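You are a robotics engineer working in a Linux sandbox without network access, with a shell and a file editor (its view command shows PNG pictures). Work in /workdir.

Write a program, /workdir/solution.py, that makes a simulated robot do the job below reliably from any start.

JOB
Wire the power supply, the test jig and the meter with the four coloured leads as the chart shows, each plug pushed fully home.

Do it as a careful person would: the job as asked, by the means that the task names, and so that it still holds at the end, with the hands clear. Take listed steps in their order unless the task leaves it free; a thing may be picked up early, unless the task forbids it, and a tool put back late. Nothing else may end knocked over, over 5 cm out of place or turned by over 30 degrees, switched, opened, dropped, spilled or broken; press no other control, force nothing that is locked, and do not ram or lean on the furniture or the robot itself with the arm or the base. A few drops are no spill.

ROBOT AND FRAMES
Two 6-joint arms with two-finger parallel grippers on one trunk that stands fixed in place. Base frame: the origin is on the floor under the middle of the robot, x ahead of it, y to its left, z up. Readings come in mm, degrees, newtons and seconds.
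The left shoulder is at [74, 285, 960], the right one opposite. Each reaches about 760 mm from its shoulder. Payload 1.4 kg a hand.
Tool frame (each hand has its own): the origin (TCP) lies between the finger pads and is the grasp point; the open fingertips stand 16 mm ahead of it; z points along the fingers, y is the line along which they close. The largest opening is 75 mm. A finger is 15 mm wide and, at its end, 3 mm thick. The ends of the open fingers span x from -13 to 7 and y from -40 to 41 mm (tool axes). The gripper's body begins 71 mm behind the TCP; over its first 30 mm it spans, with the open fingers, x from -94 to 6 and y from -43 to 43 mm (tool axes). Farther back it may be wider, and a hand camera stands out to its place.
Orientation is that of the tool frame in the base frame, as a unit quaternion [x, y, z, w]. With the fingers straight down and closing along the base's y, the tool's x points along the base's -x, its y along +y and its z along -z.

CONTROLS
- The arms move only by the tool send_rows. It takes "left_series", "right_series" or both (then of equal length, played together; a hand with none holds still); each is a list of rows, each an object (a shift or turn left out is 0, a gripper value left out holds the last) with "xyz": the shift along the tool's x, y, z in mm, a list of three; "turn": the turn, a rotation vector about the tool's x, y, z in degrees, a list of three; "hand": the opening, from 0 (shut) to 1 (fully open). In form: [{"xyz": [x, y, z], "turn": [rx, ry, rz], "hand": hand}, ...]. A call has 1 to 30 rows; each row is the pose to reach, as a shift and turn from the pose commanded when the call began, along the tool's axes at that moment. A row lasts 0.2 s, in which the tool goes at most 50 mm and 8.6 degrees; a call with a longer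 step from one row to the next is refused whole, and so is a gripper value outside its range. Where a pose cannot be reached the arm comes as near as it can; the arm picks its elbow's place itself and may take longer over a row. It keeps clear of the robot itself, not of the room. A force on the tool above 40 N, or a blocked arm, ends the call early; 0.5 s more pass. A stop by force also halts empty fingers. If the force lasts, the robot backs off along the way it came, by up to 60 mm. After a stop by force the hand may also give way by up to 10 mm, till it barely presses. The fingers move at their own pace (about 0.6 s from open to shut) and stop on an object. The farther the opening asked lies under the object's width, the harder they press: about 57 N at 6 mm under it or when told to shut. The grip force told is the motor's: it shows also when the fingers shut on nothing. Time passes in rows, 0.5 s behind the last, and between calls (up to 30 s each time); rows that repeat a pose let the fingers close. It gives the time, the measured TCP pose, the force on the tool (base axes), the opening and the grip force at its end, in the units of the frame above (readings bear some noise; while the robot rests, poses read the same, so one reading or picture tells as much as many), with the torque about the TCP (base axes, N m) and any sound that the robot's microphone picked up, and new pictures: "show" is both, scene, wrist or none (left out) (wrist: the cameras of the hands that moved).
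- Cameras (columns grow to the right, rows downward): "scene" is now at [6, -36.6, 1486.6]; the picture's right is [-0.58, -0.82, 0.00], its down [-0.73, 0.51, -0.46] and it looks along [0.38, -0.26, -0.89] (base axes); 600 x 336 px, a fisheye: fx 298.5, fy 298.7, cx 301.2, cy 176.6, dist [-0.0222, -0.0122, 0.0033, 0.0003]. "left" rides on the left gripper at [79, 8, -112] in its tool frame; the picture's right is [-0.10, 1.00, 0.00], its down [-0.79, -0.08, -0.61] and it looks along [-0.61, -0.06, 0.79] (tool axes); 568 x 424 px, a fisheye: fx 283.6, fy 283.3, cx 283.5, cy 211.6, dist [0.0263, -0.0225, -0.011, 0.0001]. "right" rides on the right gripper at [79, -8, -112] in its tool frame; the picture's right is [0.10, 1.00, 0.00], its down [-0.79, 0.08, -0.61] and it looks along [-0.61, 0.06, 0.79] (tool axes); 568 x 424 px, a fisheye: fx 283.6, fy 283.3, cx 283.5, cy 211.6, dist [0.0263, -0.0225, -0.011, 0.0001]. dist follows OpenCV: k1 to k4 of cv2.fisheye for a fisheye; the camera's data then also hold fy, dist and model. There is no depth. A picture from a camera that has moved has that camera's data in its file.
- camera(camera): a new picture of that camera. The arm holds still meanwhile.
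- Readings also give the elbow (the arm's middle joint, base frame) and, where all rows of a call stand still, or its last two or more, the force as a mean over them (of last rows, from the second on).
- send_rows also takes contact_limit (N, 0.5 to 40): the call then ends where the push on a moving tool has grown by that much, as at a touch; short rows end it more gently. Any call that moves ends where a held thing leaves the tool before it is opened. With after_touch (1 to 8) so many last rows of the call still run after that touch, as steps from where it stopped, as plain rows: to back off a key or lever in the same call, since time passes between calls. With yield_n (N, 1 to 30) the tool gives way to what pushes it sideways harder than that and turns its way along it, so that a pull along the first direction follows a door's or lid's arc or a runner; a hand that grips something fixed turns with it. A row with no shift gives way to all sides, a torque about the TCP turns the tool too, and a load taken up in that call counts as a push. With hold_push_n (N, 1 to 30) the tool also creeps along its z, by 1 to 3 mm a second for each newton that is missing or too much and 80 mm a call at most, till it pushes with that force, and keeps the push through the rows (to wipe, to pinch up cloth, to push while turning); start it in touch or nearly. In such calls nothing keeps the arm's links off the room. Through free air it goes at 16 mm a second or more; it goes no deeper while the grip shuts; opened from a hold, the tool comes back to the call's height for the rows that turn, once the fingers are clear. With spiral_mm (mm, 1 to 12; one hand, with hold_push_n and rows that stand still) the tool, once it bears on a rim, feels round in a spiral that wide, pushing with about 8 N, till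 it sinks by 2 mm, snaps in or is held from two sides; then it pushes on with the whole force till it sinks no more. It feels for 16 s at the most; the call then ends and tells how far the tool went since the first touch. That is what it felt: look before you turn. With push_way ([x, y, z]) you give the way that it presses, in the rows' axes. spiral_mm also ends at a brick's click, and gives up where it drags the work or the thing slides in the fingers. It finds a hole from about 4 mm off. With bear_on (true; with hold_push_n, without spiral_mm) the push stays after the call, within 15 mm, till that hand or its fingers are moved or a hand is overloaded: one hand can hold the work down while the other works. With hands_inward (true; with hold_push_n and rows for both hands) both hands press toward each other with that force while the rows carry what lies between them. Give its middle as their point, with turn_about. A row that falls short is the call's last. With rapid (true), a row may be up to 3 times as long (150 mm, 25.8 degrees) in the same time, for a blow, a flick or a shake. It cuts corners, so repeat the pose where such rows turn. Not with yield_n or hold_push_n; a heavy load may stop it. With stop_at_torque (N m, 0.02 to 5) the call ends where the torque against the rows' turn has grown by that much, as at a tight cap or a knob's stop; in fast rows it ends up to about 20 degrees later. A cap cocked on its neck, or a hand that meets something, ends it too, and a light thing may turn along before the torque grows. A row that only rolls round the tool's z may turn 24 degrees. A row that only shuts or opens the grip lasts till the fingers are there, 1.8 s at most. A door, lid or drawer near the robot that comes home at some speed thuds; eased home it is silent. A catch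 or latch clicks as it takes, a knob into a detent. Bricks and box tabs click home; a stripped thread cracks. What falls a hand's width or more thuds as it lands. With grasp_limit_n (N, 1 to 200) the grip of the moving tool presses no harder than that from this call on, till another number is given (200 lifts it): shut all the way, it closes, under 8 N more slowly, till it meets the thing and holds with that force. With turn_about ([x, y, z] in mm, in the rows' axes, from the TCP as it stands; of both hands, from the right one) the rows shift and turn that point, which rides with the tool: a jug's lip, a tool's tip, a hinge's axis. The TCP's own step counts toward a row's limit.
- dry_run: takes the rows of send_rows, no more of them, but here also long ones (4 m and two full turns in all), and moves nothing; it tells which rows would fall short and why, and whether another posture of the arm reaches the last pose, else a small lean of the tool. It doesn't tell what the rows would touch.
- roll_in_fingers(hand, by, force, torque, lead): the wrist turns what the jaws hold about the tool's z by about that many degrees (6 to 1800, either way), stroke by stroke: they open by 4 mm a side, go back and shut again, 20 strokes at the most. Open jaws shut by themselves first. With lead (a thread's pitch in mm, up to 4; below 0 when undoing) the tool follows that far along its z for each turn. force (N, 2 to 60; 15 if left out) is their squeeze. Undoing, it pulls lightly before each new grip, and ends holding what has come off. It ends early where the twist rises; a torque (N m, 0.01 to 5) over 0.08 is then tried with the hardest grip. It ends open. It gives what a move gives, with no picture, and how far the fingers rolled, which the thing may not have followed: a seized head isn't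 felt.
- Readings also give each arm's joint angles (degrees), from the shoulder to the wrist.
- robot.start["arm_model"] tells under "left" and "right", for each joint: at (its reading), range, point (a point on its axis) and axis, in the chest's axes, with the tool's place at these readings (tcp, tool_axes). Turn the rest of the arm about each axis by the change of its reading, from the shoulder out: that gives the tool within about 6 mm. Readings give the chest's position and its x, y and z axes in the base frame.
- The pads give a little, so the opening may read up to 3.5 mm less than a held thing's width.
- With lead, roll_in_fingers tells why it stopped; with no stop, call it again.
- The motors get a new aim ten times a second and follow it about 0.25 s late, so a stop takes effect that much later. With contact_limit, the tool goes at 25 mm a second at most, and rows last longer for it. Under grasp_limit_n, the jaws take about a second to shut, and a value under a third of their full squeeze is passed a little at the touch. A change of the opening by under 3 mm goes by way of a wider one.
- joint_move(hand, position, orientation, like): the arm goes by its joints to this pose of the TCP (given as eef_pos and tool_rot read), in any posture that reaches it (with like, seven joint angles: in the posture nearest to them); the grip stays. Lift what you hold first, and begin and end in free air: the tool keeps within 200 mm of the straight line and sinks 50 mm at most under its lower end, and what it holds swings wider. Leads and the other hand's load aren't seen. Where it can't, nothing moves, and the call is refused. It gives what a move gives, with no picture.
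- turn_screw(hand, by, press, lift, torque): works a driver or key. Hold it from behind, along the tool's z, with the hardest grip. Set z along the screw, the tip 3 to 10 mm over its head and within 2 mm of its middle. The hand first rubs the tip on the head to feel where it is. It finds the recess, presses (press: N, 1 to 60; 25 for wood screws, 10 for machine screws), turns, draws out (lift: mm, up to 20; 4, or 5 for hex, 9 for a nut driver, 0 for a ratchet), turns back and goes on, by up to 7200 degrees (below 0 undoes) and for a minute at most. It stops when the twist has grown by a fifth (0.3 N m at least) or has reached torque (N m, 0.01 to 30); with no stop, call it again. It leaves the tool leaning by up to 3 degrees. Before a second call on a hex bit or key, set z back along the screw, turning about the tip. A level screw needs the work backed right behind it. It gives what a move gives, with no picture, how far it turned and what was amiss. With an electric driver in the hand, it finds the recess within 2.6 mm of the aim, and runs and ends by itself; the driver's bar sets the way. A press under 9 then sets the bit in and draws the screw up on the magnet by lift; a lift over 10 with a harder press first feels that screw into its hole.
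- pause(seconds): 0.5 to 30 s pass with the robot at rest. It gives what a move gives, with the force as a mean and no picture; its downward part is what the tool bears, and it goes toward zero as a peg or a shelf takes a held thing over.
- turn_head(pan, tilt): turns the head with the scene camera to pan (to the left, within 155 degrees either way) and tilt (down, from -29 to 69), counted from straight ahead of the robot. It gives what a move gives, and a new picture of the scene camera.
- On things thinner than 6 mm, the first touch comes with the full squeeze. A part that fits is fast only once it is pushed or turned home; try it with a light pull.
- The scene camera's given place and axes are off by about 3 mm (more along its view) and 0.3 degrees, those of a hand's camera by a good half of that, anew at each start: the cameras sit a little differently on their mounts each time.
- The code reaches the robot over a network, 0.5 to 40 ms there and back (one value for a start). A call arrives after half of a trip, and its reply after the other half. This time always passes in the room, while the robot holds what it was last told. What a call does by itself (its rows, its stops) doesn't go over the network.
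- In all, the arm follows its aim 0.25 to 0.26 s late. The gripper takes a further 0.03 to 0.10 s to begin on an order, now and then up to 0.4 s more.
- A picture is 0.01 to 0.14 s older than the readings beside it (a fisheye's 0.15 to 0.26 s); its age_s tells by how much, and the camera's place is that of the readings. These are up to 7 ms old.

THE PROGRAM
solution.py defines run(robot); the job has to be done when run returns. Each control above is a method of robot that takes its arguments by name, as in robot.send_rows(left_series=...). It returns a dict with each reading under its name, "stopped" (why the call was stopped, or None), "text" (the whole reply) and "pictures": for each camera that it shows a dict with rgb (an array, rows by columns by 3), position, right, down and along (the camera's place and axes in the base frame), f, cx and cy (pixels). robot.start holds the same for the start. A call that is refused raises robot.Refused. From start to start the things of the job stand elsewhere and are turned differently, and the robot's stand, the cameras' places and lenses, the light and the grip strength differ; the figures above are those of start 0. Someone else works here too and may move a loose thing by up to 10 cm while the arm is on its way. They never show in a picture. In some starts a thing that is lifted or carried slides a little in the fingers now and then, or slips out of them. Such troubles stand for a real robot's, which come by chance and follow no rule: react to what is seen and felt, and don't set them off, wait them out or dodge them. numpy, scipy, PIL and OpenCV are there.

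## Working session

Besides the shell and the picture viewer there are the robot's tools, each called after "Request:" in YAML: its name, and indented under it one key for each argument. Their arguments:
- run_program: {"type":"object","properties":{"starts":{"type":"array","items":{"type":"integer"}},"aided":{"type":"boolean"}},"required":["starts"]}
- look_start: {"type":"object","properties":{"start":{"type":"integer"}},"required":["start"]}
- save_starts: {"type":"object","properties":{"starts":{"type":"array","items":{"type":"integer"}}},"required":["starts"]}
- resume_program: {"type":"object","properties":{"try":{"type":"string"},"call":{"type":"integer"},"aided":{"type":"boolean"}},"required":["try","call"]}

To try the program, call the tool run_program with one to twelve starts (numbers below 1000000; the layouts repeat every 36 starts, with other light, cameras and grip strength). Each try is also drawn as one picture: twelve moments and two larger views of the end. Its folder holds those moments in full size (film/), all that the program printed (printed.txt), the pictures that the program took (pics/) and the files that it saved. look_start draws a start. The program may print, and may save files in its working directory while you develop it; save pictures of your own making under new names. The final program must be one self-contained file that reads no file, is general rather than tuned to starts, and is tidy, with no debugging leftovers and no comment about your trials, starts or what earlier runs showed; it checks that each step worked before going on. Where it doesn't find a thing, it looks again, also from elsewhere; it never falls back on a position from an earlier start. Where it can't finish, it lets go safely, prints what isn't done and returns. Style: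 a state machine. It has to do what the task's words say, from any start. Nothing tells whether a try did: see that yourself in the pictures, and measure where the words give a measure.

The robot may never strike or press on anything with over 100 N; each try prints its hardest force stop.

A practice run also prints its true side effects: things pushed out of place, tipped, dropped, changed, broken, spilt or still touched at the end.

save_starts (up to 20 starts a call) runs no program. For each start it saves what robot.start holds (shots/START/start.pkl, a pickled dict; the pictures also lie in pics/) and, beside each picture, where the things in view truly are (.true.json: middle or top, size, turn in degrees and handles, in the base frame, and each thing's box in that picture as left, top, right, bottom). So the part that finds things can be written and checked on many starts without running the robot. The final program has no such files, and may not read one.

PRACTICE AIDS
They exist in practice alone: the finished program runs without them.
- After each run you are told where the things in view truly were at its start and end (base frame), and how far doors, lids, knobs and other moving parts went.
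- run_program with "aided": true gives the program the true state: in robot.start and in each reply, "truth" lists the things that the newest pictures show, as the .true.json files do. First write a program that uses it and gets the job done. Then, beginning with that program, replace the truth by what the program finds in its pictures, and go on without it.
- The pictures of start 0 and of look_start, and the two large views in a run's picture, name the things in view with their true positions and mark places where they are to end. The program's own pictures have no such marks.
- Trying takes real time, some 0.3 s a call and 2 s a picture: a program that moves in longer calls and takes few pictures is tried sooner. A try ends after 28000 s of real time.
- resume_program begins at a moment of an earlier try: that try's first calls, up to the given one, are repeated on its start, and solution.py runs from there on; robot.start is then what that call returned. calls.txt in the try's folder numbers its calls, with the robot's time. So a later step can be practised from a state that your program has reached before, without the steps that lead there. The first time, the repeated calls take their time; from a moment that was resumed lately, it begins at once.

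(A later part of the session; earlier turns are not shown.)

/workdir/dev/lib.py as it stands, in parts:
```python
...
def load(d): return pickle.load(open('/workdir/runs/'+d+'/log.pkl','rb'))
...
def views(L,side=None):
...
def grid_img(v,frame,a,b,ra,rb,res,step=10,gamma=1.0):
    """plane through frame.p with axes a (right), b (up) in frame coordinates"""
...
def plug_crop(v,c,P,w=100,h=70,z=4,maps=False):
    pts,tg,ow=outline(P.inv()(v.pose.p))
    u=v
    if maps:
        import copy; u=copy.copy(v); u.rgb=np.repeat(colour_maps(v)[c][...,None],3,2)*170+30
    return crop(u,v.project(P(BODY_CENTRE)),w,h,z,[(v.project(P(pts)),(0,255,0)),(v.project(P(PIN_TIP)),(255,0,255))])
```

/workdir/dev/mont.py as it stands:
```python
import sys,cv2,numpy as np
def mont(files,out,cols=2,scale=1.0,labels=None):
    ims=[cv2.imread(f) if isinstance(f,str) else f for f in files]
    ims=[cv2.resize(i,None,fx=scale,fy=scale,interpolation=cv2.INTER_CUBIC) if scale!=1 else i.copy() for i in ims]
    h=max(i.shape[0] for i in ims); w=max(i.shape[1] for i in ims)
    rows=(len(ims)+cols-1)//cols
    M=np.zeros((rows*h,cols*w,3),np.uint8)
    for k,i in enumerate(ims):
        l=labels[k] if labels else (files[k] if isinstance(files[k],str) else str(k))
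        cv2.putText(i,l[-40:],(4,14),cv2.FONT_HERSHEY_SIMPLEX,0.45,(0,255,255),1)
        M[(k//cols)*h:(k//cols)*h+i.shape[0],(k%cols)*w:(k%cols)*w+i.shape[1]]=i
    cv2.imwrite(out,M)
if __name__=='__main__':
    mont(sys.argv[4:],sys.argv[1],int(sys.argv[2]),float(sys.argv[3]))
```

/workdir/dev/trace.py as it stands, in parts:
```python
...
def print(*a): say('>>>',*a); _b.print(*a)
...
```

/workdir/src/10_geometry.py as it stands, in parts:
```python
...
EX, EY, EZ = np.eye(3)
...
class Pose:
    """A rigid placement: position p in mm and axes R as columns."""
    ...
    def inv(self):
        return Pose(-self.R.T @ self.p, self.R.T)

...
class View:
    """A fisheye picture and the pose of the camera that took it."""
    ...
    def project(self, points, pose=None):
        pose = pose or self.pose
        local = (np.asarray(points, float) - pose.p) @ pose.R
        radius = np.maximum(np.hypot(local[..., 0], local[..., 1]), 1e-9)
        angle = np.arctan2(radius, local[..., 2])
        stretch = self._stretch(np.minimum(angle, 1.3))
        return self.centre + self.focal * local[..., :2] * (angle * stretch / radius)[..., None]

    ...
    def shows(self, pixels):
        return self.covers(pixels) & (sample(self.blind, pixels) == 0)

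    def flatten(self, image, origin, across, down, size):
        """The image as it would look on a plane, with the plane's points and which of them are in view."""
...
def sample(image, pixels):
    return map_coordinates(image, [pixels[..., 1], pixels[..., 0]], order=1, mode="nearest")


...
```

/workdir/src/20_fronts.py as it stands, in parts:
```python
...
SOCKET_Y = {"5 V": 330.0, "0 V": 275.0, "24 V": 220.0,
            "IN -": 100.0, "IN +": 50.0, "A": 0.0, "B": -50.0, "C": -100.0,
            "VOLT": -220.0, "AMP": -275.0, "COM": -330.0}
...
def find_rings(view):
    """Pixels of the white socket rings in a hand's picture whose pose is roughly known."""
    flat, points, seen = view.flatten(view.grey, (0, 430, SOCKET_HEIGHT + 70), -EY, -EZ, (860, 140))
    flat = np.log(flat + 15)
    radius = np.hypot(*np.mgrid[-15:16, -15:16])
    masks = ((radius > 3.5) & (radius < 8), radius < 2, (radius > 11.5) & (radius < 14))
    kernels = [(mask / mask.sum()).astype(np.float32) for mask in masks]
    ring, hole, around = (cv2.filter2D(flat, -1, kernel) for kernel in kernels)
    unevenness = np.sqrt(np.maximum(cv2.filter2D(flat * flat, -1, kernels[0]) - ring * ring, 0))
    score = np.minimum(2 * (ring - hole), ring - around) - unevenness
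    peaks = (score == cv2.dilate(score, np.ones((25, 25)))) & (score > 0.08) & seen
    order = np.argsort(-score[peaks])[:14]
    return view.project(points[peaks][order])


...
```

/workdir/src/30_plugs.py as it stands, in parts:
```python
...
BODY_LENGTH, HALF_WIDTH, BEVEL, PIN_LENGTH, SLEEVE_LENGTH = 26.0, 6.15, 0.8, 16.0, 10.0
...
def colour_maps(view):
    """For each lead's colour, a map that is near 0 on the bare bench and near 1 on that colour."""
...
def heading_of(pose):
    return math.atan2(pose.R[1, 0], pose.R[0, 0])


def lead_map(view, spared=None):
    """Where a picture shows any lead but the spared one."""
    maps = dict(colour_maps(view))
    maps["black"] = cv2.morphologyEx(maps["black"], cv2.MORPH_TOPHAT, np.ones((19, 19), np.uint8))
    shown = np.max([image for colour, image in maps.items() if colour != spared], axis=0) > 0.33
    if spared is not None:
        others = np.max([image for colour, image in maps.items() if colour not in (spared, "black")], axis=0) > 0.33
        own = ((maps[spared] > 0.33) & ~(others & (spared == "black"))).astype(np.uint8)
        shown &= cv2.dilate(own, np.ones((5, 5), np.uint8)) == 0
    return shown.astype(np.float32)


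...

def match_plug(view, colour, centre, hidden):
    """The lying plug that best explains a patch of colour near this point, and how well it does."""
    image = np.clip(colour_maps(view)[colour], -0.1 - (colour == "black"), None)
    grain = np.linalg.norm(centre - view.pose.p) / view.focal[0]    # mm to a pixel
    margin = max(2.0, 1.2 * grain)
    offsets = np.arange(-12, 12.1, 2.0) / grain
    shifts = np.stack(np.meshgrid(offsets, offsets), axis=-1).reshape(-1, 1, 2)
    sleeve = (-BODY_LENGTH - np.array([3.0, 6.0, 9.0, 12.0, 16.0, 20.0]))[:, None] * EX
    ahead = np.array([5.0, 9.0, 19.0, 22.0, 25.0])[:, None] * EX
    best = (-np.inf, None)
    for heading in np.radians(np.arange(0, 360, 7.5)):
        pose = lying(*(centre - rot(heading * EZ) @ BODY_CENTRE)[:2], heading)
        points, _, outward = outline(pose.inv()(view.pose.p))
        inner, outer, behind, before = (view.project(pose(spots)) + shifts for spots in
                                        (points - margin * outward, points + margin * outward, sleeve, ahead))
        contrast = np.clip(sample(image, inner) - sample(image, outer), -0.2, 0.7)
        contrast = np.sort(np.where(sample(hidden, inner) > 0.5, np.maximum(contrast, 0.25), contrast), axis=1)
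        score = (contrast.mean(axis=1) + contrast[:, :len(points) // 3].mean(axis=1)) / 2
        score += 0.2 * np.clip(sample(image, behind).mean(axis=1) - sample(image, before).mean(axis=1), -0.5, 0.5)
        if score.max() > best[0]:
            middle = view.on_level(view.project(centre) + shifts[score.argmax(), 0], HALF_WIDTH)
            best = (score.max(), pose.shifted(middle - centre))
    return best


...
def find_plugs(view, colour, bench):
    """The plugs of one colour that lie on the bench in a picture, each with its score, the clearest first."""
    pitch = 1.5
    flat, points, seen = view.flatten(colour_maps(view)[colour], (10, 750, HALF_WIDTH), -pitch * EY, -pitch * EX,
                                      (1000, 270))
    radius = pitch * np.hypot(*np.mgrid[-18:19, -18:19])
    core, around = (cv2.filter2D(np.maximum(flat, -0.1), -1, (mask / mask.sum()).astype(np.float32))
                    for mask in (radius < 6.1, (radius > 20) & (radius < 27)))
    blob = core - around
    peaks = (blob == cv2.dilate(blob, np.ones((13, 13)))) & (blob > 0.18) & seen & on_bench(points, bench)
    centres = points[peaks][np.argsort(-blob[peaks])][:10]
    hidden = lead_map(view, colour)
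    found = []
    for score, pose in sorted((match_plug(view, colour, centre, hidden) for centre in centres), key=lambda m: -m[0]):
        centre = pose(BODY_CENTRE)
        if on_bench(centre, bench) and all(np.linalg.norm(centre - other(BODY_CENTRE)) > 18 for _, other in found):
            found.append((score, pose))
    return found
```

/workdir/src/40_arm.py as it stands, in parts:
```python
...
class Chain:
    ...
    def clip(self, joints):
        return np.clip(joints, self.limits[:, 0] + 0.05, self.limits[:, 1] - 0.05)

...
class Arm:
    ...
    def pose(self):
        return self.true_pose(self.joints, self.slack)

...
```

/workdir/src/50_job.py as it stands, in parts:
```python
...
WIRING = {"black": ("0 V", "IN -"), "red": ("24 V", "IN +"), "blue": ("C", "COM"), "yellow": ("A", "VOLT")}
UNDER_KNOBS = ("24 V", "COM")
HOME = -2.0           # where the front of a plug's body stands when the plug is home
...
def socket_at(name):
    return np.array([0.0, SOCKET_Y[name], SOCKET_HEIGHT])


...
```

View /workdir/v/a.png

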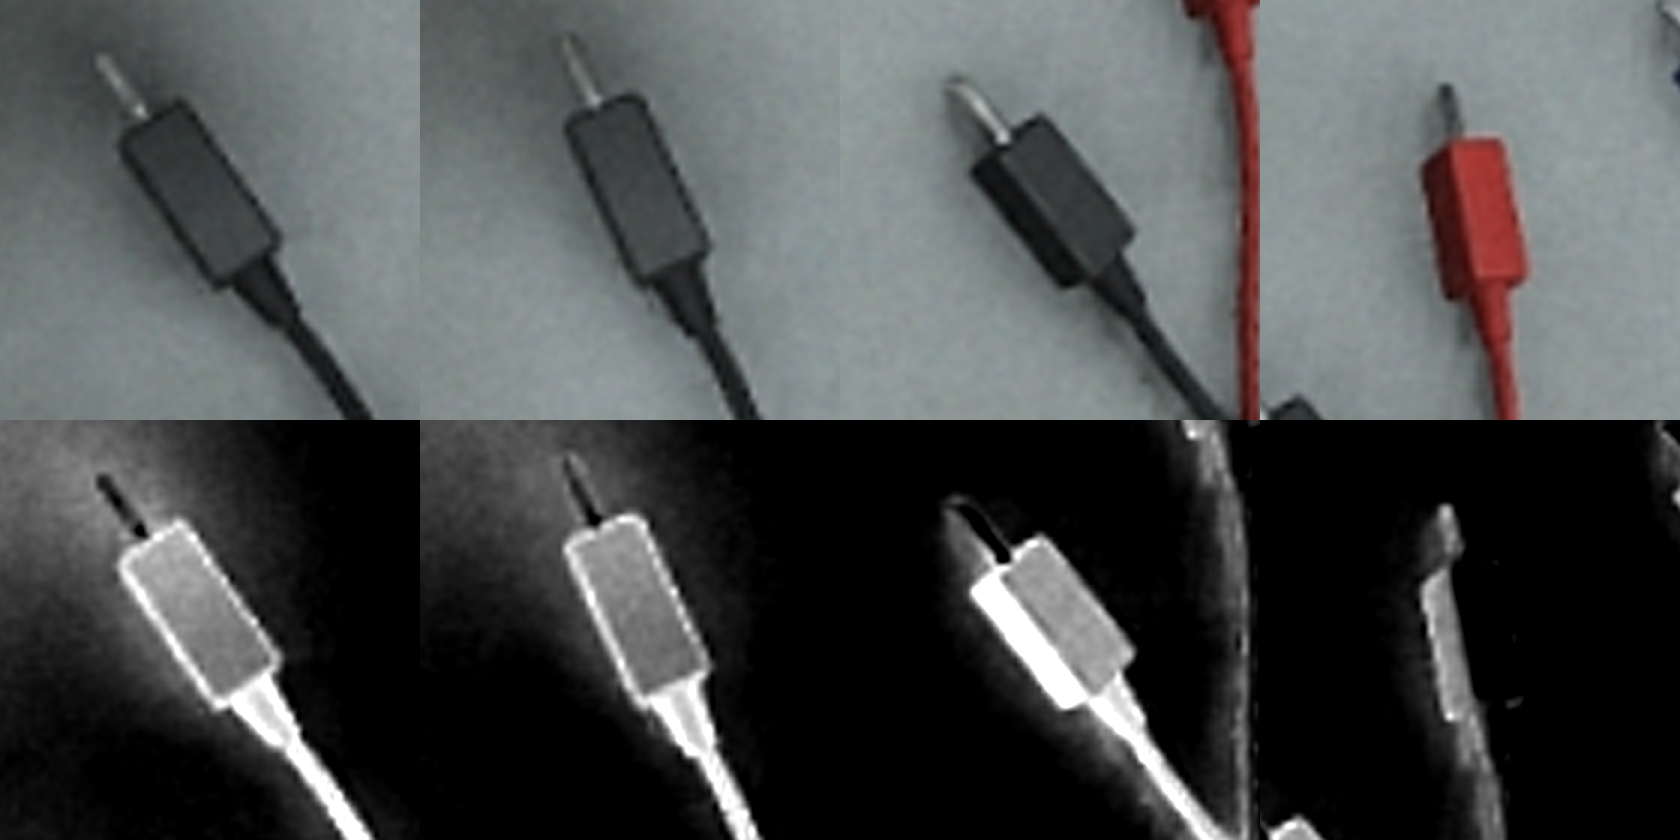

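```bash
cd /workdir && python3 - <<'E'
import re
s=open('src/30_plugs.py').read()
s=s.replace('''def lead_map(view, spared=None):''','''def likeness(view, colour):
    """A colour's map for finding plugs. Black is told from its surroundings, since shade and gloss both change it."""
    maps = colour_maps(view)
    if colour != "black":
        return np.maximum(maps[colour], -0.1)
    darkness = cv2.morphologyEx(cv2.GaussianBlur(maps["black"], (0, 0), 0.5), cv2.MORPH_TOPHAT, np.ones((35, 35)))
    tint = np.max([maps[other] for other in maps if other != "black"], axis=0)
    return np.clip(np.minimum(1.8 * darkness - 0.1, 0.8) - 1.5 * np.maximum(tint - 0.15, 0), 0, None)


def lead_map(view, spared=None):''')
s=s.replace('''def match_plug(view, colour, centre, hidden):''','''def match_plug(view, image, centre, hidden):''')
s=s.replace('''    image = np.clip(colour_maps(view)[colour], -0.1 - (colour == "black"), None)
''','')
s=s.replace('''    flat, points, seen = view.flatten(colour_maps(view)[colour], (10, 750, HALF_WIDTH), -pitch * EY, -pitch * EX,
                                      (1000, 270))''','''    image = likeness(view, colour)
    flat, points, seen = view.flatten(image, (10, 750, HALF_WIDTH), -pitch * EY, -pitch * EX, (1000, 270))''')
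s=s.replace("cv2.filter2D(np.maximum(flat, -0.1), -1,","cv2.filter2D(flat, -1,")
s=s.replace("match_plug(view, colour, centre, hidden) for","match_plug(view, image, centre, hidden) for")
open('src/30_plugs.py','w').write(s)
E
cat > dev/mkset.py <<'E'
# collects survey and aim pictures with their truth into a small file
exec(open('/workdir/dev/lib.py').read())
import os
f='/workdir/dev/set.pkl'; S=pickle.load(open(f,'rb')) if os.path.exists(f) else {}
for d in sorted(sum((glob.glob(f'/workdir/runs/{a}*') for a in sys.argv[1:]),[])):
    run=d.split('/')[-1]
    if not os.path.exists(d+'/log.pkl'): continue
    L=load(run); old=run<'021'; V={v.i:v for v in views(L)}
    for i,(n,k,r) in enumerate(L):
        st=r.get('job',{}).get('state')
        if not r.get('truth') or not r.get('pictures'): continue
        B=Pose(*r['state']['left']['bench']); dz=np.zeros(3)
        if old: dz=np.array([0,0,45+740-785.]); dz=np.array([0,0,B.p[2]-740]); 
        B2=Pose(B.p-dz,B.R)
        if st in('SURVEY',) and 'scene' in r['pictures']:
            p=r['pictures']['scene']; v=View(p); S[run,i]=dict(st=st,pic=p,pose=(lambda P:(P.p,P.R))(B2.inv()@v.told),B=(B2.p,B2.R),truth=r['truth'],blind=None,job=r['job'])
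        elif st in('AIM','CHECK','INSPECT','SEARCH') and i in V:
            v=V[i]; S[run,i]=dict(st=st,pic=r['pictures'][v.side],pose=(v.pose.p+dz,v.pose.R),B=(B2.p,B2.R),truth=r['truth'],blind=np.packbits(v.blind),job=r['job'])
pickle.dump(S,open(f,'wb')); print(len(S))
E
cat > dev/t_find2.py <<'E'
exec(open('/workdir/dev/lib.py').read())
S=pickle.load(open('/workdir/dev/set.pkl','rb'))
def mk(e):
    v=View(e['pic'],Pose(*e['pose']))
    if e['blind'] is not None: v.blind=np.unpackbits(e['blind']).reshape(v.grey.shape)
    return v,Pose(*e['B'])
def one(key):
    e=S[key]; v,B=mk(e); out=[]
    cols=[e['job']['colour']] if e['st']=='AIM' else list(WIRING)
    for c in cols:
        T=[(B.inv()(np.array(t['centre'])),t['yaw']+90) for t in e['truth'] if t['name']==c+' plug']
        T=[t for t in T if t[0][2]<25]
        if e['st']=='AIM' and T:
            T2=[min(T,key=lambda t:np.linalg.norm(t[0][:2]-e['job']['plug'][0][:2]))]
        else: T2=T
        F=find_plugs(v,c,B); used=set()
        for p,h in T:
            m=[(s,k) for k,(s,P) in enumerate(F) if np.linalg.norm(P(-15*EX)[:2]-p[:2])<(14 if e['st']=='SURVEY' else 8) and abs((math.degrees(heading_of(P))-h+180)%360-180)<20]
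            if m: used.add(m[0][1])
            if any(p is t[0] for t in T2): out.append((e['st'],c,'true',m[0][0] if m else 0,key,p[:2].round()))
        for k,(s,P) in enumerate(F):
            if k not in used and T and (e['st']!='AIM' or np.linalg.norm(P.p-T2[0][0])<70): out.append((e['st'],c,'false',s,key,P.p[:2].round())); break
    return out
if __name__=='__main__':
    from multiprocessing import Pool
    keys=[k for k,e in S.items() if e['st'] in sys.argv[1].split(',') and (len(sys.argv)<3 or k[0]>=sys.argv[2])]
    R=sum(Pool(2).map(one,keys),[])
    for st in sorted({r[0] for r in R}):
        for c in WIRING:
            t=sorted([r for r in R if r[:3]==(st,c,'true')],key=lambda r:r[3]); f=sorted([r for r in R if r[:3]==(st,c,'false')],key=lambda r:-r[3])
            if t: print(st,c,len(t),'median %.2f'%np.median([r[3] for r in t]),'\n   low',*['%.2f %s:%d %s'%(r[3],r[4][0],r[4][1],r[5]) for r in t[:4]],'\n   false',*['%.2f %s:%d %s'%(r[3],r[4][0],r[4][1],r[5]) for r in f[:4]])
E
python3 dev/mkset.py 019 020 021 && time python3 dev/t_find2.py AIM,SURVEY
```

```text
Traceback (most recent call last):
  File "/workdir/dev/mkset.py", line 12, in <module>
    B=Pose(*r['state']['left']['bench']); dz=np.zeros(3)
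            ~^^^^^^^^^
KeyError: 'state'
```

```bash
cd /workdir && sed -i "s/if not r.get('truth') or not r.get('pictures'): continue/if not r.get('truth') or not r.get('pictures') or 'job' not in r: continue/" dev/mkset.py && python3 dev/mkset.py 019 020 021 && time python3 dev/t_find2.py AIM,SURVEY
```

```text
Traceback (most recent call last):
  File "/workdir/dev/mkset.py", line 12, in <module>
    B=Pose(*r['state']['left']['bench']); dz=np.zeros(3)
            ~^^^^^^^^^
KeyError: 'state'
```

```bash
cd /workdir && sed -i "s/or 'job' not in r: continue/or 'job' not in r or 'state' not in r: continue/" dev/mkset.py && python3 dev/mkset.py 019 020 021 && time python3 dev/t_find2.py AIM,SURVEY
```

```text
208
AIM black 20 median 0.57 
   low 0.38 020_start5:64 [-88. 380.] 0.41 021_start0:24 [-249.  234.] 0.48 020_start3:70 [-61. 100.] 0.48 020_start3:25 [-48. 249.] 
   false 0.31 020_start3:25 [-90. 252.] 0.28 020_start5:26 [-129.  267.] 0.27 020_start4:26 [-194.  249.] 0.27 020_start0:91 [-203.  229.]
AIM red 17 median 0.79 
   low 0.00 020_start0:307 [-153.  -78.] 0.64 021_start3:25 [-117.  164.] 0.69 021_start0:47 [-158.  -96.] 0.75 020_start3:111 [-117.  164.] 
   false 0.80 020_start0:307 [-141.  -83.] 0.37 020_start0:109 [-187.   70.] 0.26 020_start3:111 [-158.  164.] 0.25 021_start0:47 [-198.  -79.]
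AIM blue 15 median 0.79 
   low 0.76 020_start3:230 [-106.  -45.] 0.76 020_start3:188 [ -68. -174.] 0.77 020_start4:219 [-156.  -28.] 0.77 020_start5:219 [-110.  -43.] 
   false 0.41 020_start6:228 [-186. -139.] 0.39 020_start4:178 [-174. -190.] 0.26 020_start2:225 [-169.  -78.] 0.26 020_start0:345 [-100. -173.]
AIM yellow 23 median 0.69 
   low 0.00 020_start0:465 [-134. -362.] 0.00 020_start4:293 [-110. -341.] 0.46 020_start6:373 [ -90. -337.] 0.48 020_start6:383 [ -90. -337.] 
   false 0.76 020_start0:465 [-125. -367.] 0.72 020_start4:293 [-100. -350.] 0.29 020_start4:296 [-131. -279.] 0.25 020_start0:426 [-144. -225.]
SURVEY black 51 median 0.69 
   low 0.56 020_start5:20 [-69. 415.] 0.63 020_start0:226 [-45. 379.] 0.64 021_start6:20 [-55. 354.] 0.64 020_start0:20 [-249.  234.] 
   false 0.41 020_start6:68 [-93. 321.] 0.41 020_start2:20 [-295. -203.] 0.39 020_start2:58 [-296. -200.] 0.38 020_start4:20 [-303.  524.]
SURVEY red 83 median 0.56 
   low 0.48 020_start0:20 [-137.   53.] 0.48 021_start0:43 [-137.   53.] 0.48 021_start0:20 [-137.   53.] 0.49 021_start0:44 [-137.   53.] 
   false 0.28 020_start2:97 [-175.  -18.] 0.24 020_start2:58 [-176.  -15.] 0.24 020_start2:20 [-176.  -15.] 0.24 019_start1:134 [-43. 228.]
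SURVEY blue 113 median 0.56 
   low 0.46 020_start4:134 [-154.   -7.] 0.51 020_start4:214 [-156.  -28.] 0.51 020_start0:381 [-120.  -34.] 0.52 020_start0:94 [-122.  -26.] 
   false 0.26 020_start6:20 [-210. -153.] 0.26 020_start6:115 [-210. -153.] 0.25 020_start6:68 [-210. -153.] 0.25 020_start4:56 [-307. -116.]
SURVEY yellow 146 median 0.48 
   low 0.00 020_start4:289 [-110. -341.] 0.19 020_start6:267 [-118. -318.] 0.32 020_start3:268 [-152. -208.] 0.35 020_start3:307 [-152. -207.] 
   false 0.48 020_start4:289 [-106. -327.] 0.25 020_start2:286 [-296. -342.] 0.22 020_start5:94 [-306. -310.] 0.22 020_start5:20 [-311. -266.]
real	1m30.502s
user	2m43.854s
sys	0m3.480s
```

```bash
cd /workdir && python3 - <<'E'
exec(open('/workdir/dev/t_find2.py').read().split("if __name__")[0])
ims=[]
for key,c in ((('020_start0',307),'red'),(('020_start0',465),'yellow'),(('020_start4',293),'yellow'),(('020_start6',373),'yellow'),(('020_start5',64),'black')):
    e=S[key]; v,B=mk(e); F=find_plugs(v,c,B)
    print([(round(s,2),P.p[:2].round(),round(math.degrees(heading_of(P)))) for s,P in F[:2]],[(t['centre'],t['yaw'],t['tilt']) for t in e['truth'] if t['name']==c+' plug'])
    P=min(F,key=lambda f:np.linalg.norm(f[1].p-e['job']['plug'][0]))[1]
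    ims.append(plug_crop(v,c,P,90,90,4))
cv2.imwrite('v/a.png',np.hstack(ims))
E
```

```text
[(np.float32(0.8), array([-141.,  -83.]), -60), (np.float32(0.26), array([-185.,  -18.]), 127)] [([522.0, 120.0, 785.0], -90.0, 89), ([389.0, -174.0, 747.0], -148.0, 88)]
[(np.float32(0.76), array([-125., -367.]), -83), (np.float32(0.38), array([-330., -445.]), -128)] [([523.0, -100.0, 785.0], -90.0, 89), ([409.0, -458.0, 746.0], -176.0, 90)]
[(np.float32(0.72), array([-100., -350.]), -75), (np.float32(0.37), array([-308., -119.]), -67)] [([523.0, -100.0, 785.0], -90.0, 89), ([432.0, -442.0, 746.0], -164.0, 90)]
[(np.float32(0.46), array([ -83., -346.]), -67), (np.float32(0.27), array([-153., -235.]), 135)] [([473.0, -50.0, 785.0], -90.0, 89), ([398.0, -388.0, 746.0], -156.0, 90)]
[(np.float32(0.38), array([-79., 390.]), 60), (np.float32(0.25), array([-165.,  289.]), -128)] [([448.0, 378.0, 746.0], -42.0, 90), ([523.0, 100.0, 785.0], -90.0, 89)]
```

View /workdir/v/a.png

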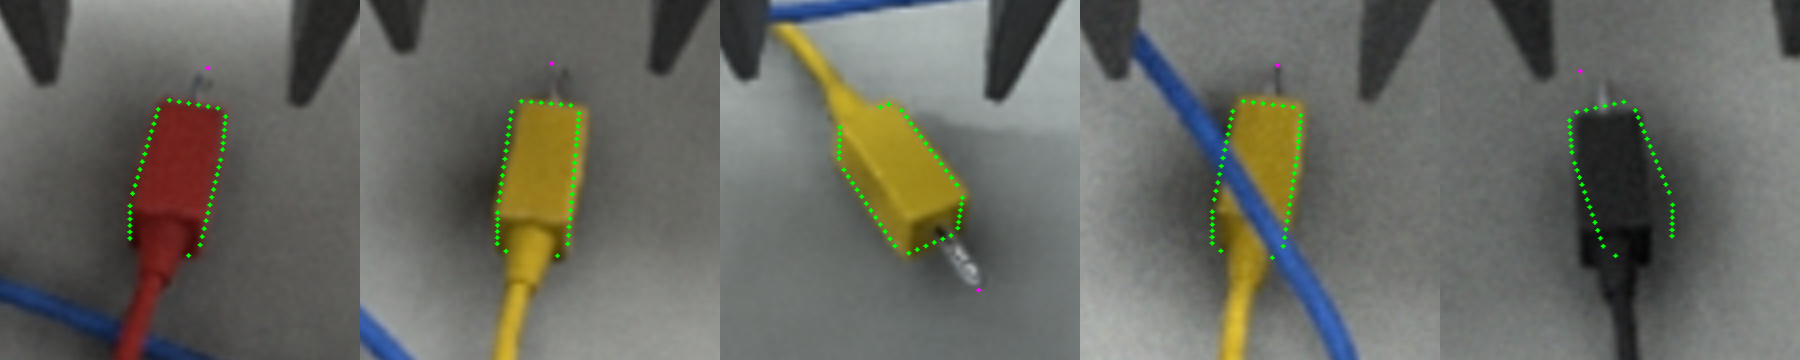

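```bash
cd /workdir && python3 - <<'E'
s=open('src/30_plugs.py').read()
s=s.replace("return np.clip(np.minimum(1.8 * darkness - 0.1, 0.8) - 1.5 * np.maximum(tint - 0.15, 0), 0, None)","return 1.6 * darkness * np.clip(1.5 - 3 * tint, 0, 1)")
s=s.replace("view.flatten(image, (10, 750, HALF_WIDTH), -pitch * EY, -pitch * EX, (1000, 270))","view.flatten(np.minimum(image, 0.75), (10, 750, HALF_WIDTH), -pitch * EY, -pitch * EX,\n                                      (1000, 270))")
open('src/30_plugs.py','w').write(s)
E
sed -i "s/(14 if e\['st'\]=='SURVEY' else 8)/(16 if e['st']=='SURVEY' else 11)/" dev/t_find2.py; time python3 dev/t_find2.py AIM,SURVEY
```

```text
AIM black 20 median 0.78 
   low 0.52 021_start6:23 [-133.  225.] 0.59 021_start0:24 [-249.  234.] 0.61 021_start0:41 [-172.  235.] 0.68 020_start0:67 [-248.  238.] 
   false 0.35 020_start3:25 [-90. 252.] 0.33 020_start0:91 [-181.  243.] 0.32 020_start0:27 [-224.   71.] 0.32 020_start5:26 [-129.  267.]
AIM red 17 median 0.79 
   low 0.63 021_start3:25 [-117.  164.] 0.66 021_start0:47 [-158.  -96.] 0.75 020_start3:111 [-117.  164.] 0.78 020_start4:101 [-123.   73.] 
   false 0.37 020_start0:109 [-187.   70.] 0.26 020_start3:111 [-158.  164.] 0.26 020_start0:307 [-185.  -18.] 0.25 021_start0:47 [-198.  -79.]
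AIM blue 15 median 0.79 
   low 0.76 020_start3:230 [-106.  -45.] 0.76 020_start3:188 [ -68. -174.] 0.77 020_start5:219 [-110.  -43.] 0.78 019_start1:222 [-102.  -38.] 
   false 0.39 020_start4:178 [-174. -190.] 0.33 020_start6:228 [-189. -141.] 0.25 019_start1:180 [-207. -146.] 0.25 020_start4:219 [-169.  -92.]
AIM yellow 23 median 0.72 
   low 0.00 020_start0:465 [-134. -362.] 0.47 020_start6:363 [ -90. -337.] 0.48 020_start6:373 [ -90. -337.] 0.48 020_start6:383 [ -90. -337.] 
   false 0.76 020_start0:465 [-125. -367.] 0.29 020_start4:296 [-131. -279.] 0.27 020_start4:293 [-127. -289.] 0.25 020_start0:426 [-144. -225.]
SURVEY black 51 median 0.80 
   low 0.76 021_start0:20 [-249.  234.] 0.76 020_start0:20 [-249.  234.] 0.76 021_start0:21 [-249.  234.] 0.77 020_start0:226 [-45. 379.] 
   false 0.45 020_start6:68 [-92. 321.] 0.41 020_start0:102 [-303. -380.] 0.40 020_start2:20 [-295. -203.] 0.39 021_start0:43 [-304. -379.]
SURVEY red 83 median 0.56 
   low 0.48 020_start0:20 [-137.   53.] 0.48 021_start0:43 [-137.   53.] 0.48 021_start0:20 [-137.   53.] 0.49 021_start0:44 [-137.   53.] 
   false 0.28 020_start2:97 [-175.  -18.] 0.24 020_start2:58 [-176.  -15.] 0.24 020_start2:20 [-176.  -15.] 0.24 019_start1:134 [-43. 228.]
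SURVEY blue 113 median 0.56 
   low 0.46 020_start4:134 [-154.   -7.] 0.51 020_start4:214 [-156.  -28.] 0.52 020_start0:94 [-122.  -26.] 0.52 020_start6:201 [-112.  -14.] 
   false 0.26 020_start6:20 [-210. -153.] 0.26 020_start6:115 [-210. -153.] 0.25 020_start6:68 [-210. -153.] 0.25 020_start4:56 [-307. -116.]
SURVEY yellow 146 median 0.48 
   low 0.00 020_start4:289 [-110. -341.] 0.19 020_start6:267 [-118. -318.] 0.32 020_start3:268 [-152. -208.] 0.35 020_start3:307 [-152. -207.] 
   false 0.48 020_start4:289 [-106. -327.] 0.25 020_start2:286 [-296. -342.] 0.22 020_start5:94 [-306. -310.] 0.22 020_start5:20 [-311. -266.]
real	1m29.389s
user	2m44.346s
sys	0m3.433s
```

```bash
cd /workdir && cat > dev/t_gap.py <<'E'
exec(open('/workdir/dev/t_find2.py').read().split("if __name__")[0])
ims=[]
for key,e in S.items():
    if e['st']!='CHECK': continue
    v,B=mk(e); c,s=e['job']['colour'],e['job']['socket']
    T=[t for t in e['truth'] if t['name']==c+' plug' and np.linalg.norm(B.inv()(np.array(t['centre']))-socket_at(s))<35]
    tx=T[0]['centre'][0] if T else 0
    im=grid_img(v,Pose(socket_at(s)-2*EX),-EY,EZ,(-16,16),(-34,14),0.22,step=100)
    cv2.putText(im,'%s %d'%(s,tx),(2,12),0,0.45,(0,255,255),1); ims.append(im)
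while len(ims)%12: ims.append(0*ims[0])
cv2.imwrite('v/a.png',np.vstack([np.hstack(ims[k:k+12]) for k in range(0,len(ims),12)]))
E
python3 dev/t_gap.py
```

```text
(no output)
```

View /workdir/v/a.png

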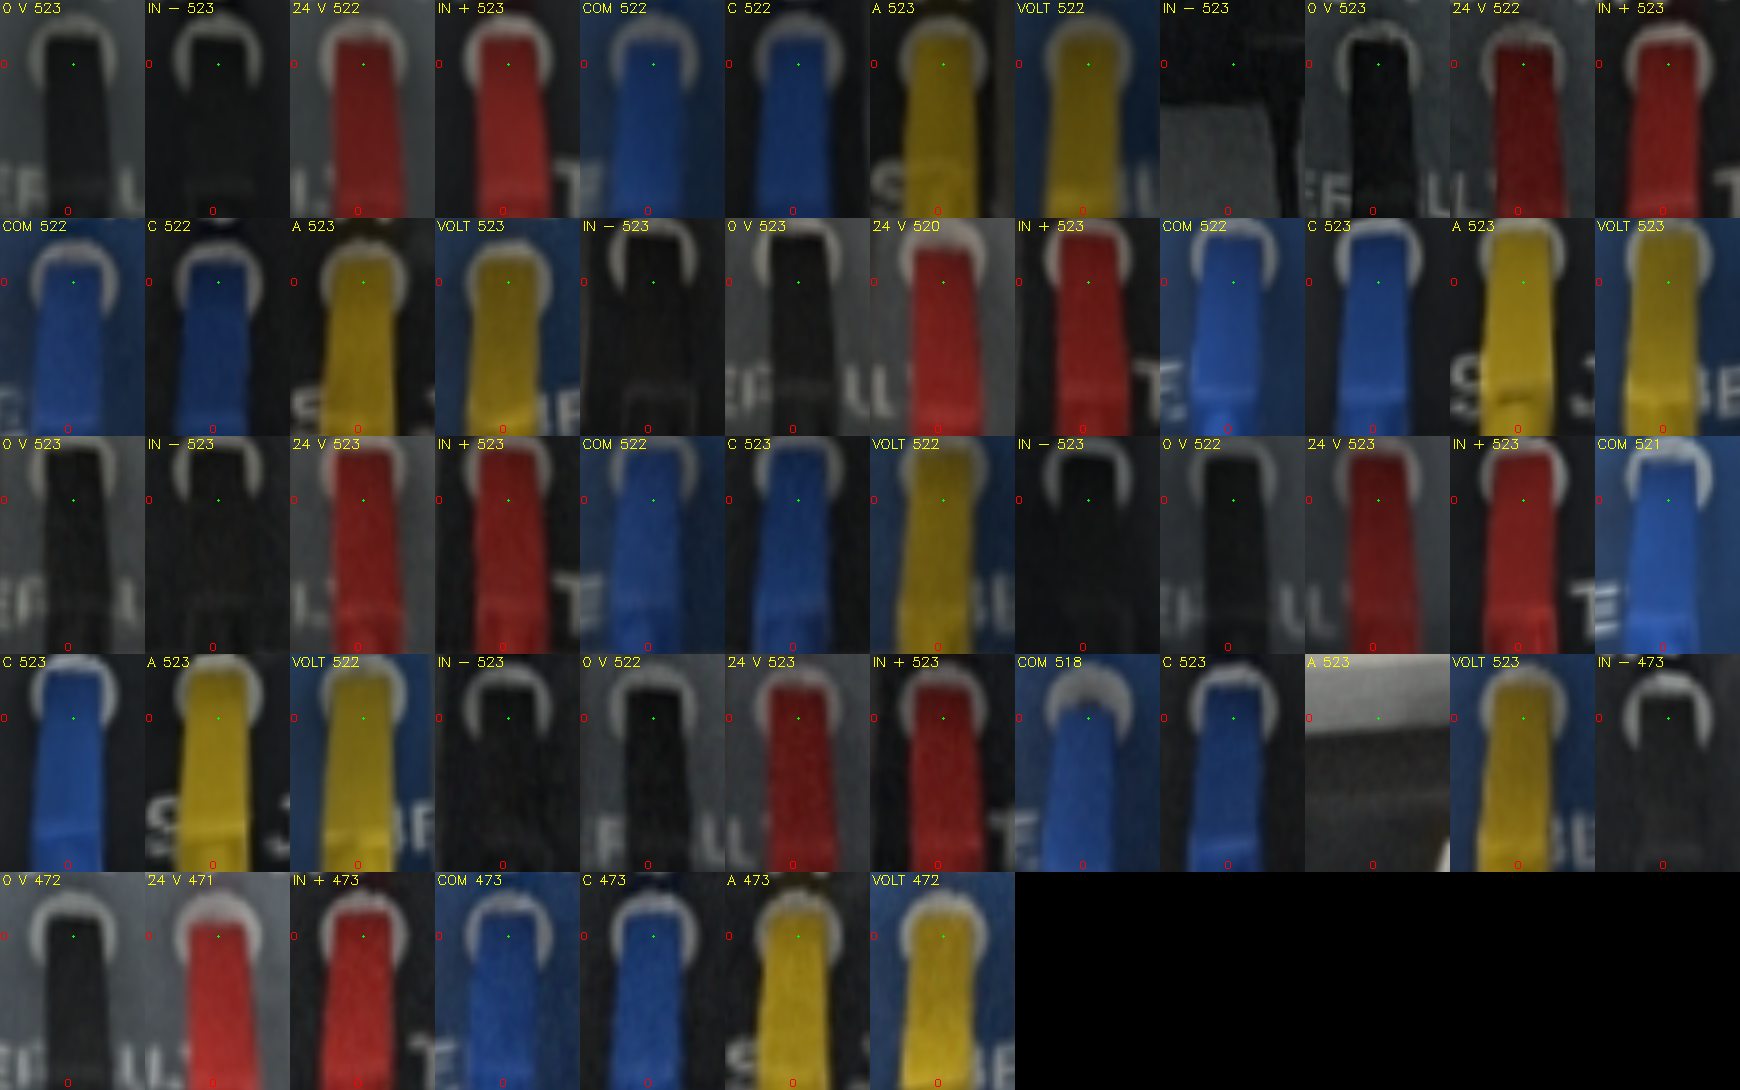

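```bash
cd /workdir && grep -A4 "== CHECK" runs/020_start0/trace.txt | head -8; grep -A4 "== CHECK yellow A" runs/020_start5/trace.txt; sed -i 's/dz=np.array(\[0,0,45+740-785.\]); dz=np.array(\[0,0,B.p\[2\]-740\]); /dz=np.array([0,0,45.])/' dev/mkset.py; grep -n "if old" dev/mkset.py; python3 dev/mkset.py 019 020 021
```

```text
== CHECK black IN - left i 59
     look 60 False [0.0 0.0 -0.0 -0.0 0.0 0.0] 
   fit_plug black [-2.2 100.0 45.0] hd 0 d [0.0 0.0 0.0] [0.0 0.0 0.0] share 0.00 loc False
   fit_plug black [-6.2 100.0 45.0] hd 0 d [0.0 0.0 0.0] [0.0 0.0 0.0] share 0.00 loc False
   fit_plug black [-10.2 100.0 45.0] hd 0 d [0.0 0.0 0.0] [0.0 0.0 0.0] share 0.00 loc False
--
== CHECK black 0 V left i 261
     look 262 True [0.9 0.3 -0.4 0.2 0.2 -0.0] 
== CHECK yellow A right i 295
     look 296 False [0.0 0.0 -0.0 -0.0 0.0 0.0] 
   fit_plug yellow [-2.2 0.0 45.0] hd 0 d [0.0 0.0 0.0] [0.0 0.0 0.0] share 0.00 loc False
   fit_plug yellow [-6.2 0.0 45.0] hd 0 d [0.0 0.0 0.0] [0.0 0.0 0.0] share 0.00 loc False
   fit_plug yellow [-10.2 0.0 45.0] hd 0 d [0.0 0.0 0.0] [0.0 0.0 0.0] share 0.00 loc False
13:        if old: dz=np.array([0,0,45.])
208
```

```bash
cd /workdir && cat > src/37_seat.py <<'E'
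def seat_gap(view, socket, roll):
    """How far a plug stands out from its home, by the white of the ring that shows over it in a view from above.

    An empty socket gives the ring's whole height, and a hidden ring gives None.
    """
    heights, across = np.arange(13.0, -13.0, -0.25), np.array([-4.0, -3.0, 3.0, 4.0])
    centre = socket_at(socket) + HOME * EX
    pixels = view.project(centre + heights[:, None, None] * EZ + across[:, None] * EY)
    white = sample(view.rgb.min(axis=2), pixels).mean(axis=1)
    peak = np.where(np.abs(heights - 6) < 3.5, white, 0).argmax()
    floor = white[peak:].min()
    if not (view.located and view.shows(pixels).all() and white[peak] > 1.3 * floor + 4):
        return None
    edge = heights[peak + np.argmax(white[peak:] < 0.6 * floor + 0.4 * white[peak])]
    top = (HALF_WIDTH - 3.5 * abs(math.sin(roll)) * (abs(roll) > 0.5)) / math.cos(roll)
    sight = view.pose.p - centre
    return (top - edge) * -sight[0] / sight[2]


E
cat > dev/t_gap2.py <<'E'
exec(open('/workdir/dev/t_find2.py').read().split("if __name__")[0])
R=collections.defaultdict(list)
for key,e in S.items():
    if e['st'] not in('CHECK','INSPECT') or key[0]<sys.argv[1]: continue
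    v,B=mk(e); v.located=True
    for s in SOCKET_Y:
        if abs(SOCKET_Y[s]-v.pose.p[1])>70: continue
        T=[t for t in e['truth'] if t['name'].endswith(' plug') and np.linalg.norm(B.inv()(np.array(t['centre']))-socket_at(s))<35]
        tx=(T[0]['centre'][0]-473)%50 if T else None
        if tx is not None and tx>25: tx-=50
        g=seat_gap(v,s,math.radians(42) if s in UNDER_KNOBS and key[0]>'021' else 0)
        R[str(tx),abs(SOCKET_Y[s]-v.pose.p[1])>25].append('%s'%(None if g is None else round(float(g),1))+('(%s:%d %s)'%(*key,s) if g is None or (tx is None and g<6) or (tx is not None and abs(g+tx)>1.5) else ''))
for k in sorted(R): print(k,' '.join(R[k]))
E
python3 dev/t_gap2.py 0
```

```text
('None', np.False_) None(019_start1:55 0 V) None(019_start1:92 IN -) None(019_start1:131 24 V) None(019_start1:172 IN +) None(019_start1:213 COM) None(019_start1:249 C) None(019_start1:297 A) None(019_start1:339 VOLT) None(020_start0:60 IN -) None(020_start0:262 0 V) None(020_start0:298 24 V) None(020_start0:337 IN +) None(020_start0:378 COM) None(020_start0:417 C) None(020_start0:457 A) None(020_start0:497 VOLT) None(020_start2:55 IN -) None(020_start2:94 0 V) None(020_start2:135 24 V) None(020_start2:175 IN +) None(020_start2:215 COM) None(020_start2:258 C) None(020_start2:324 A) None(020_start2:362 VOLT) None(020_start3:61 0 V) None(020_start3:103 IN -) None(020_start3:141 24 V) None(020_start3:180 IN +) None(020_start3:221 COM) None(020_start3:265 C) None(020_start3:304 VOLT) None(020_start4:53 IN -) None(020_start4:91 0 V) None(020_start4:131 24 V) None(020_start4:170 IN +) None(020_start4:211 COM) None(020_start4:249 C) None(020_start4:286 A) None(020_start4:323 VOLT) None(020_start5:56 IN -) None(020_start5:91 0 V) None(020_start5:126 24 V) None(020_start5:163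 IN +) None(020_start5:210 COM) None(020_start5:254 C) None(020_start5:296 A) None(020_start5:336 VOLT) None(020_start6:65 IN -) None(020_start6:112 0 V) None(020_start6:156 24 V) None(020_start6:198 IN +) None(020_start6:264 COM) None(020_start6:307 C) None(020_start6:353 A) None(020_start6:420 VOLT)
('None', np.True_) None(019_start1:55 5 V) None(019_start1:55 24 V) None(019_start1:92 IN +) None(019_start1:131 0 V) None(019_start1:172 IN -) None(019_start1:172 A) None(019_start1:213 AMP) None(019_start1:249 B) None(019_start1:297 IN +) None(019_start1:297 B) None(019_start1:339 AMP) None(020_start0:60 IN +) None(020_start0:262 5 V) None(020_start0:262 24 V) None(020_start0:298 0 V) None(020_start0:337 IN -) None(020_start0:337 A) None(020_start0:378 AMP) None(020_start0:417 B) None(020_start0:457 IN +) None(020_start0:457 B) None(020_start0:497 AMP) None(020_start2:55 IN +) None(020_start2:94 5 V) None(020_start2:94 24 V) None(020_start2:135 0 V) None(020_start2:175 IN -) None(020_start2:175 A) None(020_start2:215 AMP) None(020_start2:258 B) None(020_start2:324 IN +) None(020_start2:324 B) None(020_start2:362 AMP) None(020_start3:61 5 V) None(020_start3:61 24 V) None(020_start3:103 IN +) None(020_start3:141 0 V) None(020_start3:180 IN -) None(020_start3:180 A) None(020_start3:221 AMP) None(020_start3:265 B) None(020_start3:304 AMP) None(020_start4:53 IN +) None(020_start4:91 5 V) None(020_start4:91 24 V) None(020_start4:131 0 V) None(020_start4:170 IN -) None(020_start4:170 A) None(020_start4:211 AMP) None(020_start4:249 B) None(020_start4:286 IN +) None(020_start4:286 B) None(020_start4:323 AMP) None(020_start5:56 IN +) None(020_start5:91 5 V) None(020_start5:91 24 V) None(020_start5:126 0 V) None(020_start5:163 IN -) None(020_start5:163 A) None(020_start5:210 AMP) None(020_start5:254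 B) None(020_start5:296 IN +) None(020_start5:296 B) None(020_start5:336 AMP) None(020_start6:65 IN +) None(020_start6:112 5 V) None(020_start6:112 24 V) None(020_start6:156 0 V) None(020_start6:198 IN -) None(020_start6:198 A) None(020_start6:264 AMP) None(020_start6:307 B) None(020_start6:353 IN +) None(020_start6:353 B) None(020_start6:420 AMP)
```

```bash
cd /workdir && sed -i 's/dz=np.array(\[0,0,45.\])/dz=np.array([0,0,2.])/' dev/mkset.py; python3 dev/mkset.py 019 020 021; python3 dev/t_gap2.py 0 | cut -c1-900
```

```text
208
('-1.0', np.False_) 0.3 0.8 0.1 -0.1 -1.4(020_start0:298 24 V) -1.4(020_start0:378 COM) -1.6(020_start0:417 C) -1.6(020_start2:215 COM) -1.4(020_start3:221 COM) -0.9(020_start3:304 VOLT) -1.4(020_start4:91 0 V) -1.2(020_start4:323 VOLT) -1.4(020_start5:91 0 V) -1.4(020_start6:112 0 V) -1.1(020_start6:420 VOLT)
('-1.0', np.True_) None(020_start4:131 0 V) None(020_start5:126 0 V) None(020_start6:156 0 V)
('-2.0', np.False_) -0.9(020_start4:211 COM) -0.3(020_start6:156 24 V)
('-3.0', np.False_) 0.3(020_start2:135 24 V)
('-5.0', np.False_) 1.9(020_start5:210 COM)
('0.0', np.False_) -0.5 -0.3 -0.3 -0.1 1.9(020_start0:60 IN -) -2.0(020_start0:262 0 V) -1.6(020_start0:337 IN +) -1.6(020_start0:457 A) -1.6(020_start0:497 VOLT) -1.8(020_start2:55 IN -) -1.8(020_start2:94 0 V) -1.8(020_start2:175 IN +) -1.8(020_start2:258 C) -1.8(020_start2:324 A) -1.4 -1.6(020_start3:61 0 V) -1.6(020_start3:103 IN -) -1.4 -1.6(020_start3:180 IN +) -1.3 -1.6(020_start4:53 IN -) -1.6(020_start4:131 24 V) -1.8(020_start4:170 IN +) -1.8(020_start4:249 C) -1.6(020_start4:286 A) -1.6(020_start5:56 IN -) -1.4 -1.6(020_start5:163 IN +) -1.6(020_start5:254 C) 6.9(020_start5:296 A) -1.6(020_start5:336 VOLT) -1.8(020_start6:65 IN -) -1.8(020_start6:198 IN +) -1.8(020_start6:264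 COM) -1.6(020_start6:307 C) -1.3
('0.0', np.True_) None(019_start1:131 0 V) None(019_start1:172 IN -) None(019_start1:297 IN +) None(020_start0:298 0 V) None(020_start0:337 IN -) None(020_start0:457 IN +) None(020_start2:135 0 V) None(020_start2:175 IN -) None(020_start2:324 IN +) None(020_start3:141 0 V) None(020_start3:180 IN -) None(020_start4:170 IN -) None(020_start4:286 IN +) None(020_start5:163 IN -) None(020_start5:296 IN +) None(020_start6:198 IN -) None(020_start6:353 IN +)
('None', np.True_) None(019_start1:55 5 V) None(019_start1:55 24 V) None(019_start1:92 IN +) None(019_start1:172 A) None(019_start1:213 AMP) None(019_start1:249 B) None(019_start1:297 B) None(019_start1:339 AMP) None(020_start0:60 IN +) None(020_start0:262 5 V) None(020_start0:262 24 V) None(020_start0:337 A) None(020_start0:378 AMP) None(020_start0:417 B) None(020_start0:457 B) None(020_start0:497 AMP) None(020_start2:55 IN +) None(020_start2:94 5 V) None(020_start2:94 24 V) None(020_start2:175 A) None(020_start2:215 AMP) None(020_start2:258 B) None(020_start2:324 B) None(020_start2:362 AMP) None(020_start3:61 5 V) None(020_start3:61 24 V) None(020_start3:103 IN +) None(020_start3:180 A) None(020_start3:221 AMP) None(020_start3:265 B) None(020_start3:304 AMP) None(020_start4:53 IN +) None(020_start4:91 5 V) None(020_start4:91 24 V) None(020_start4:170 A) None(020_start4:211 AMP) None(02
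```

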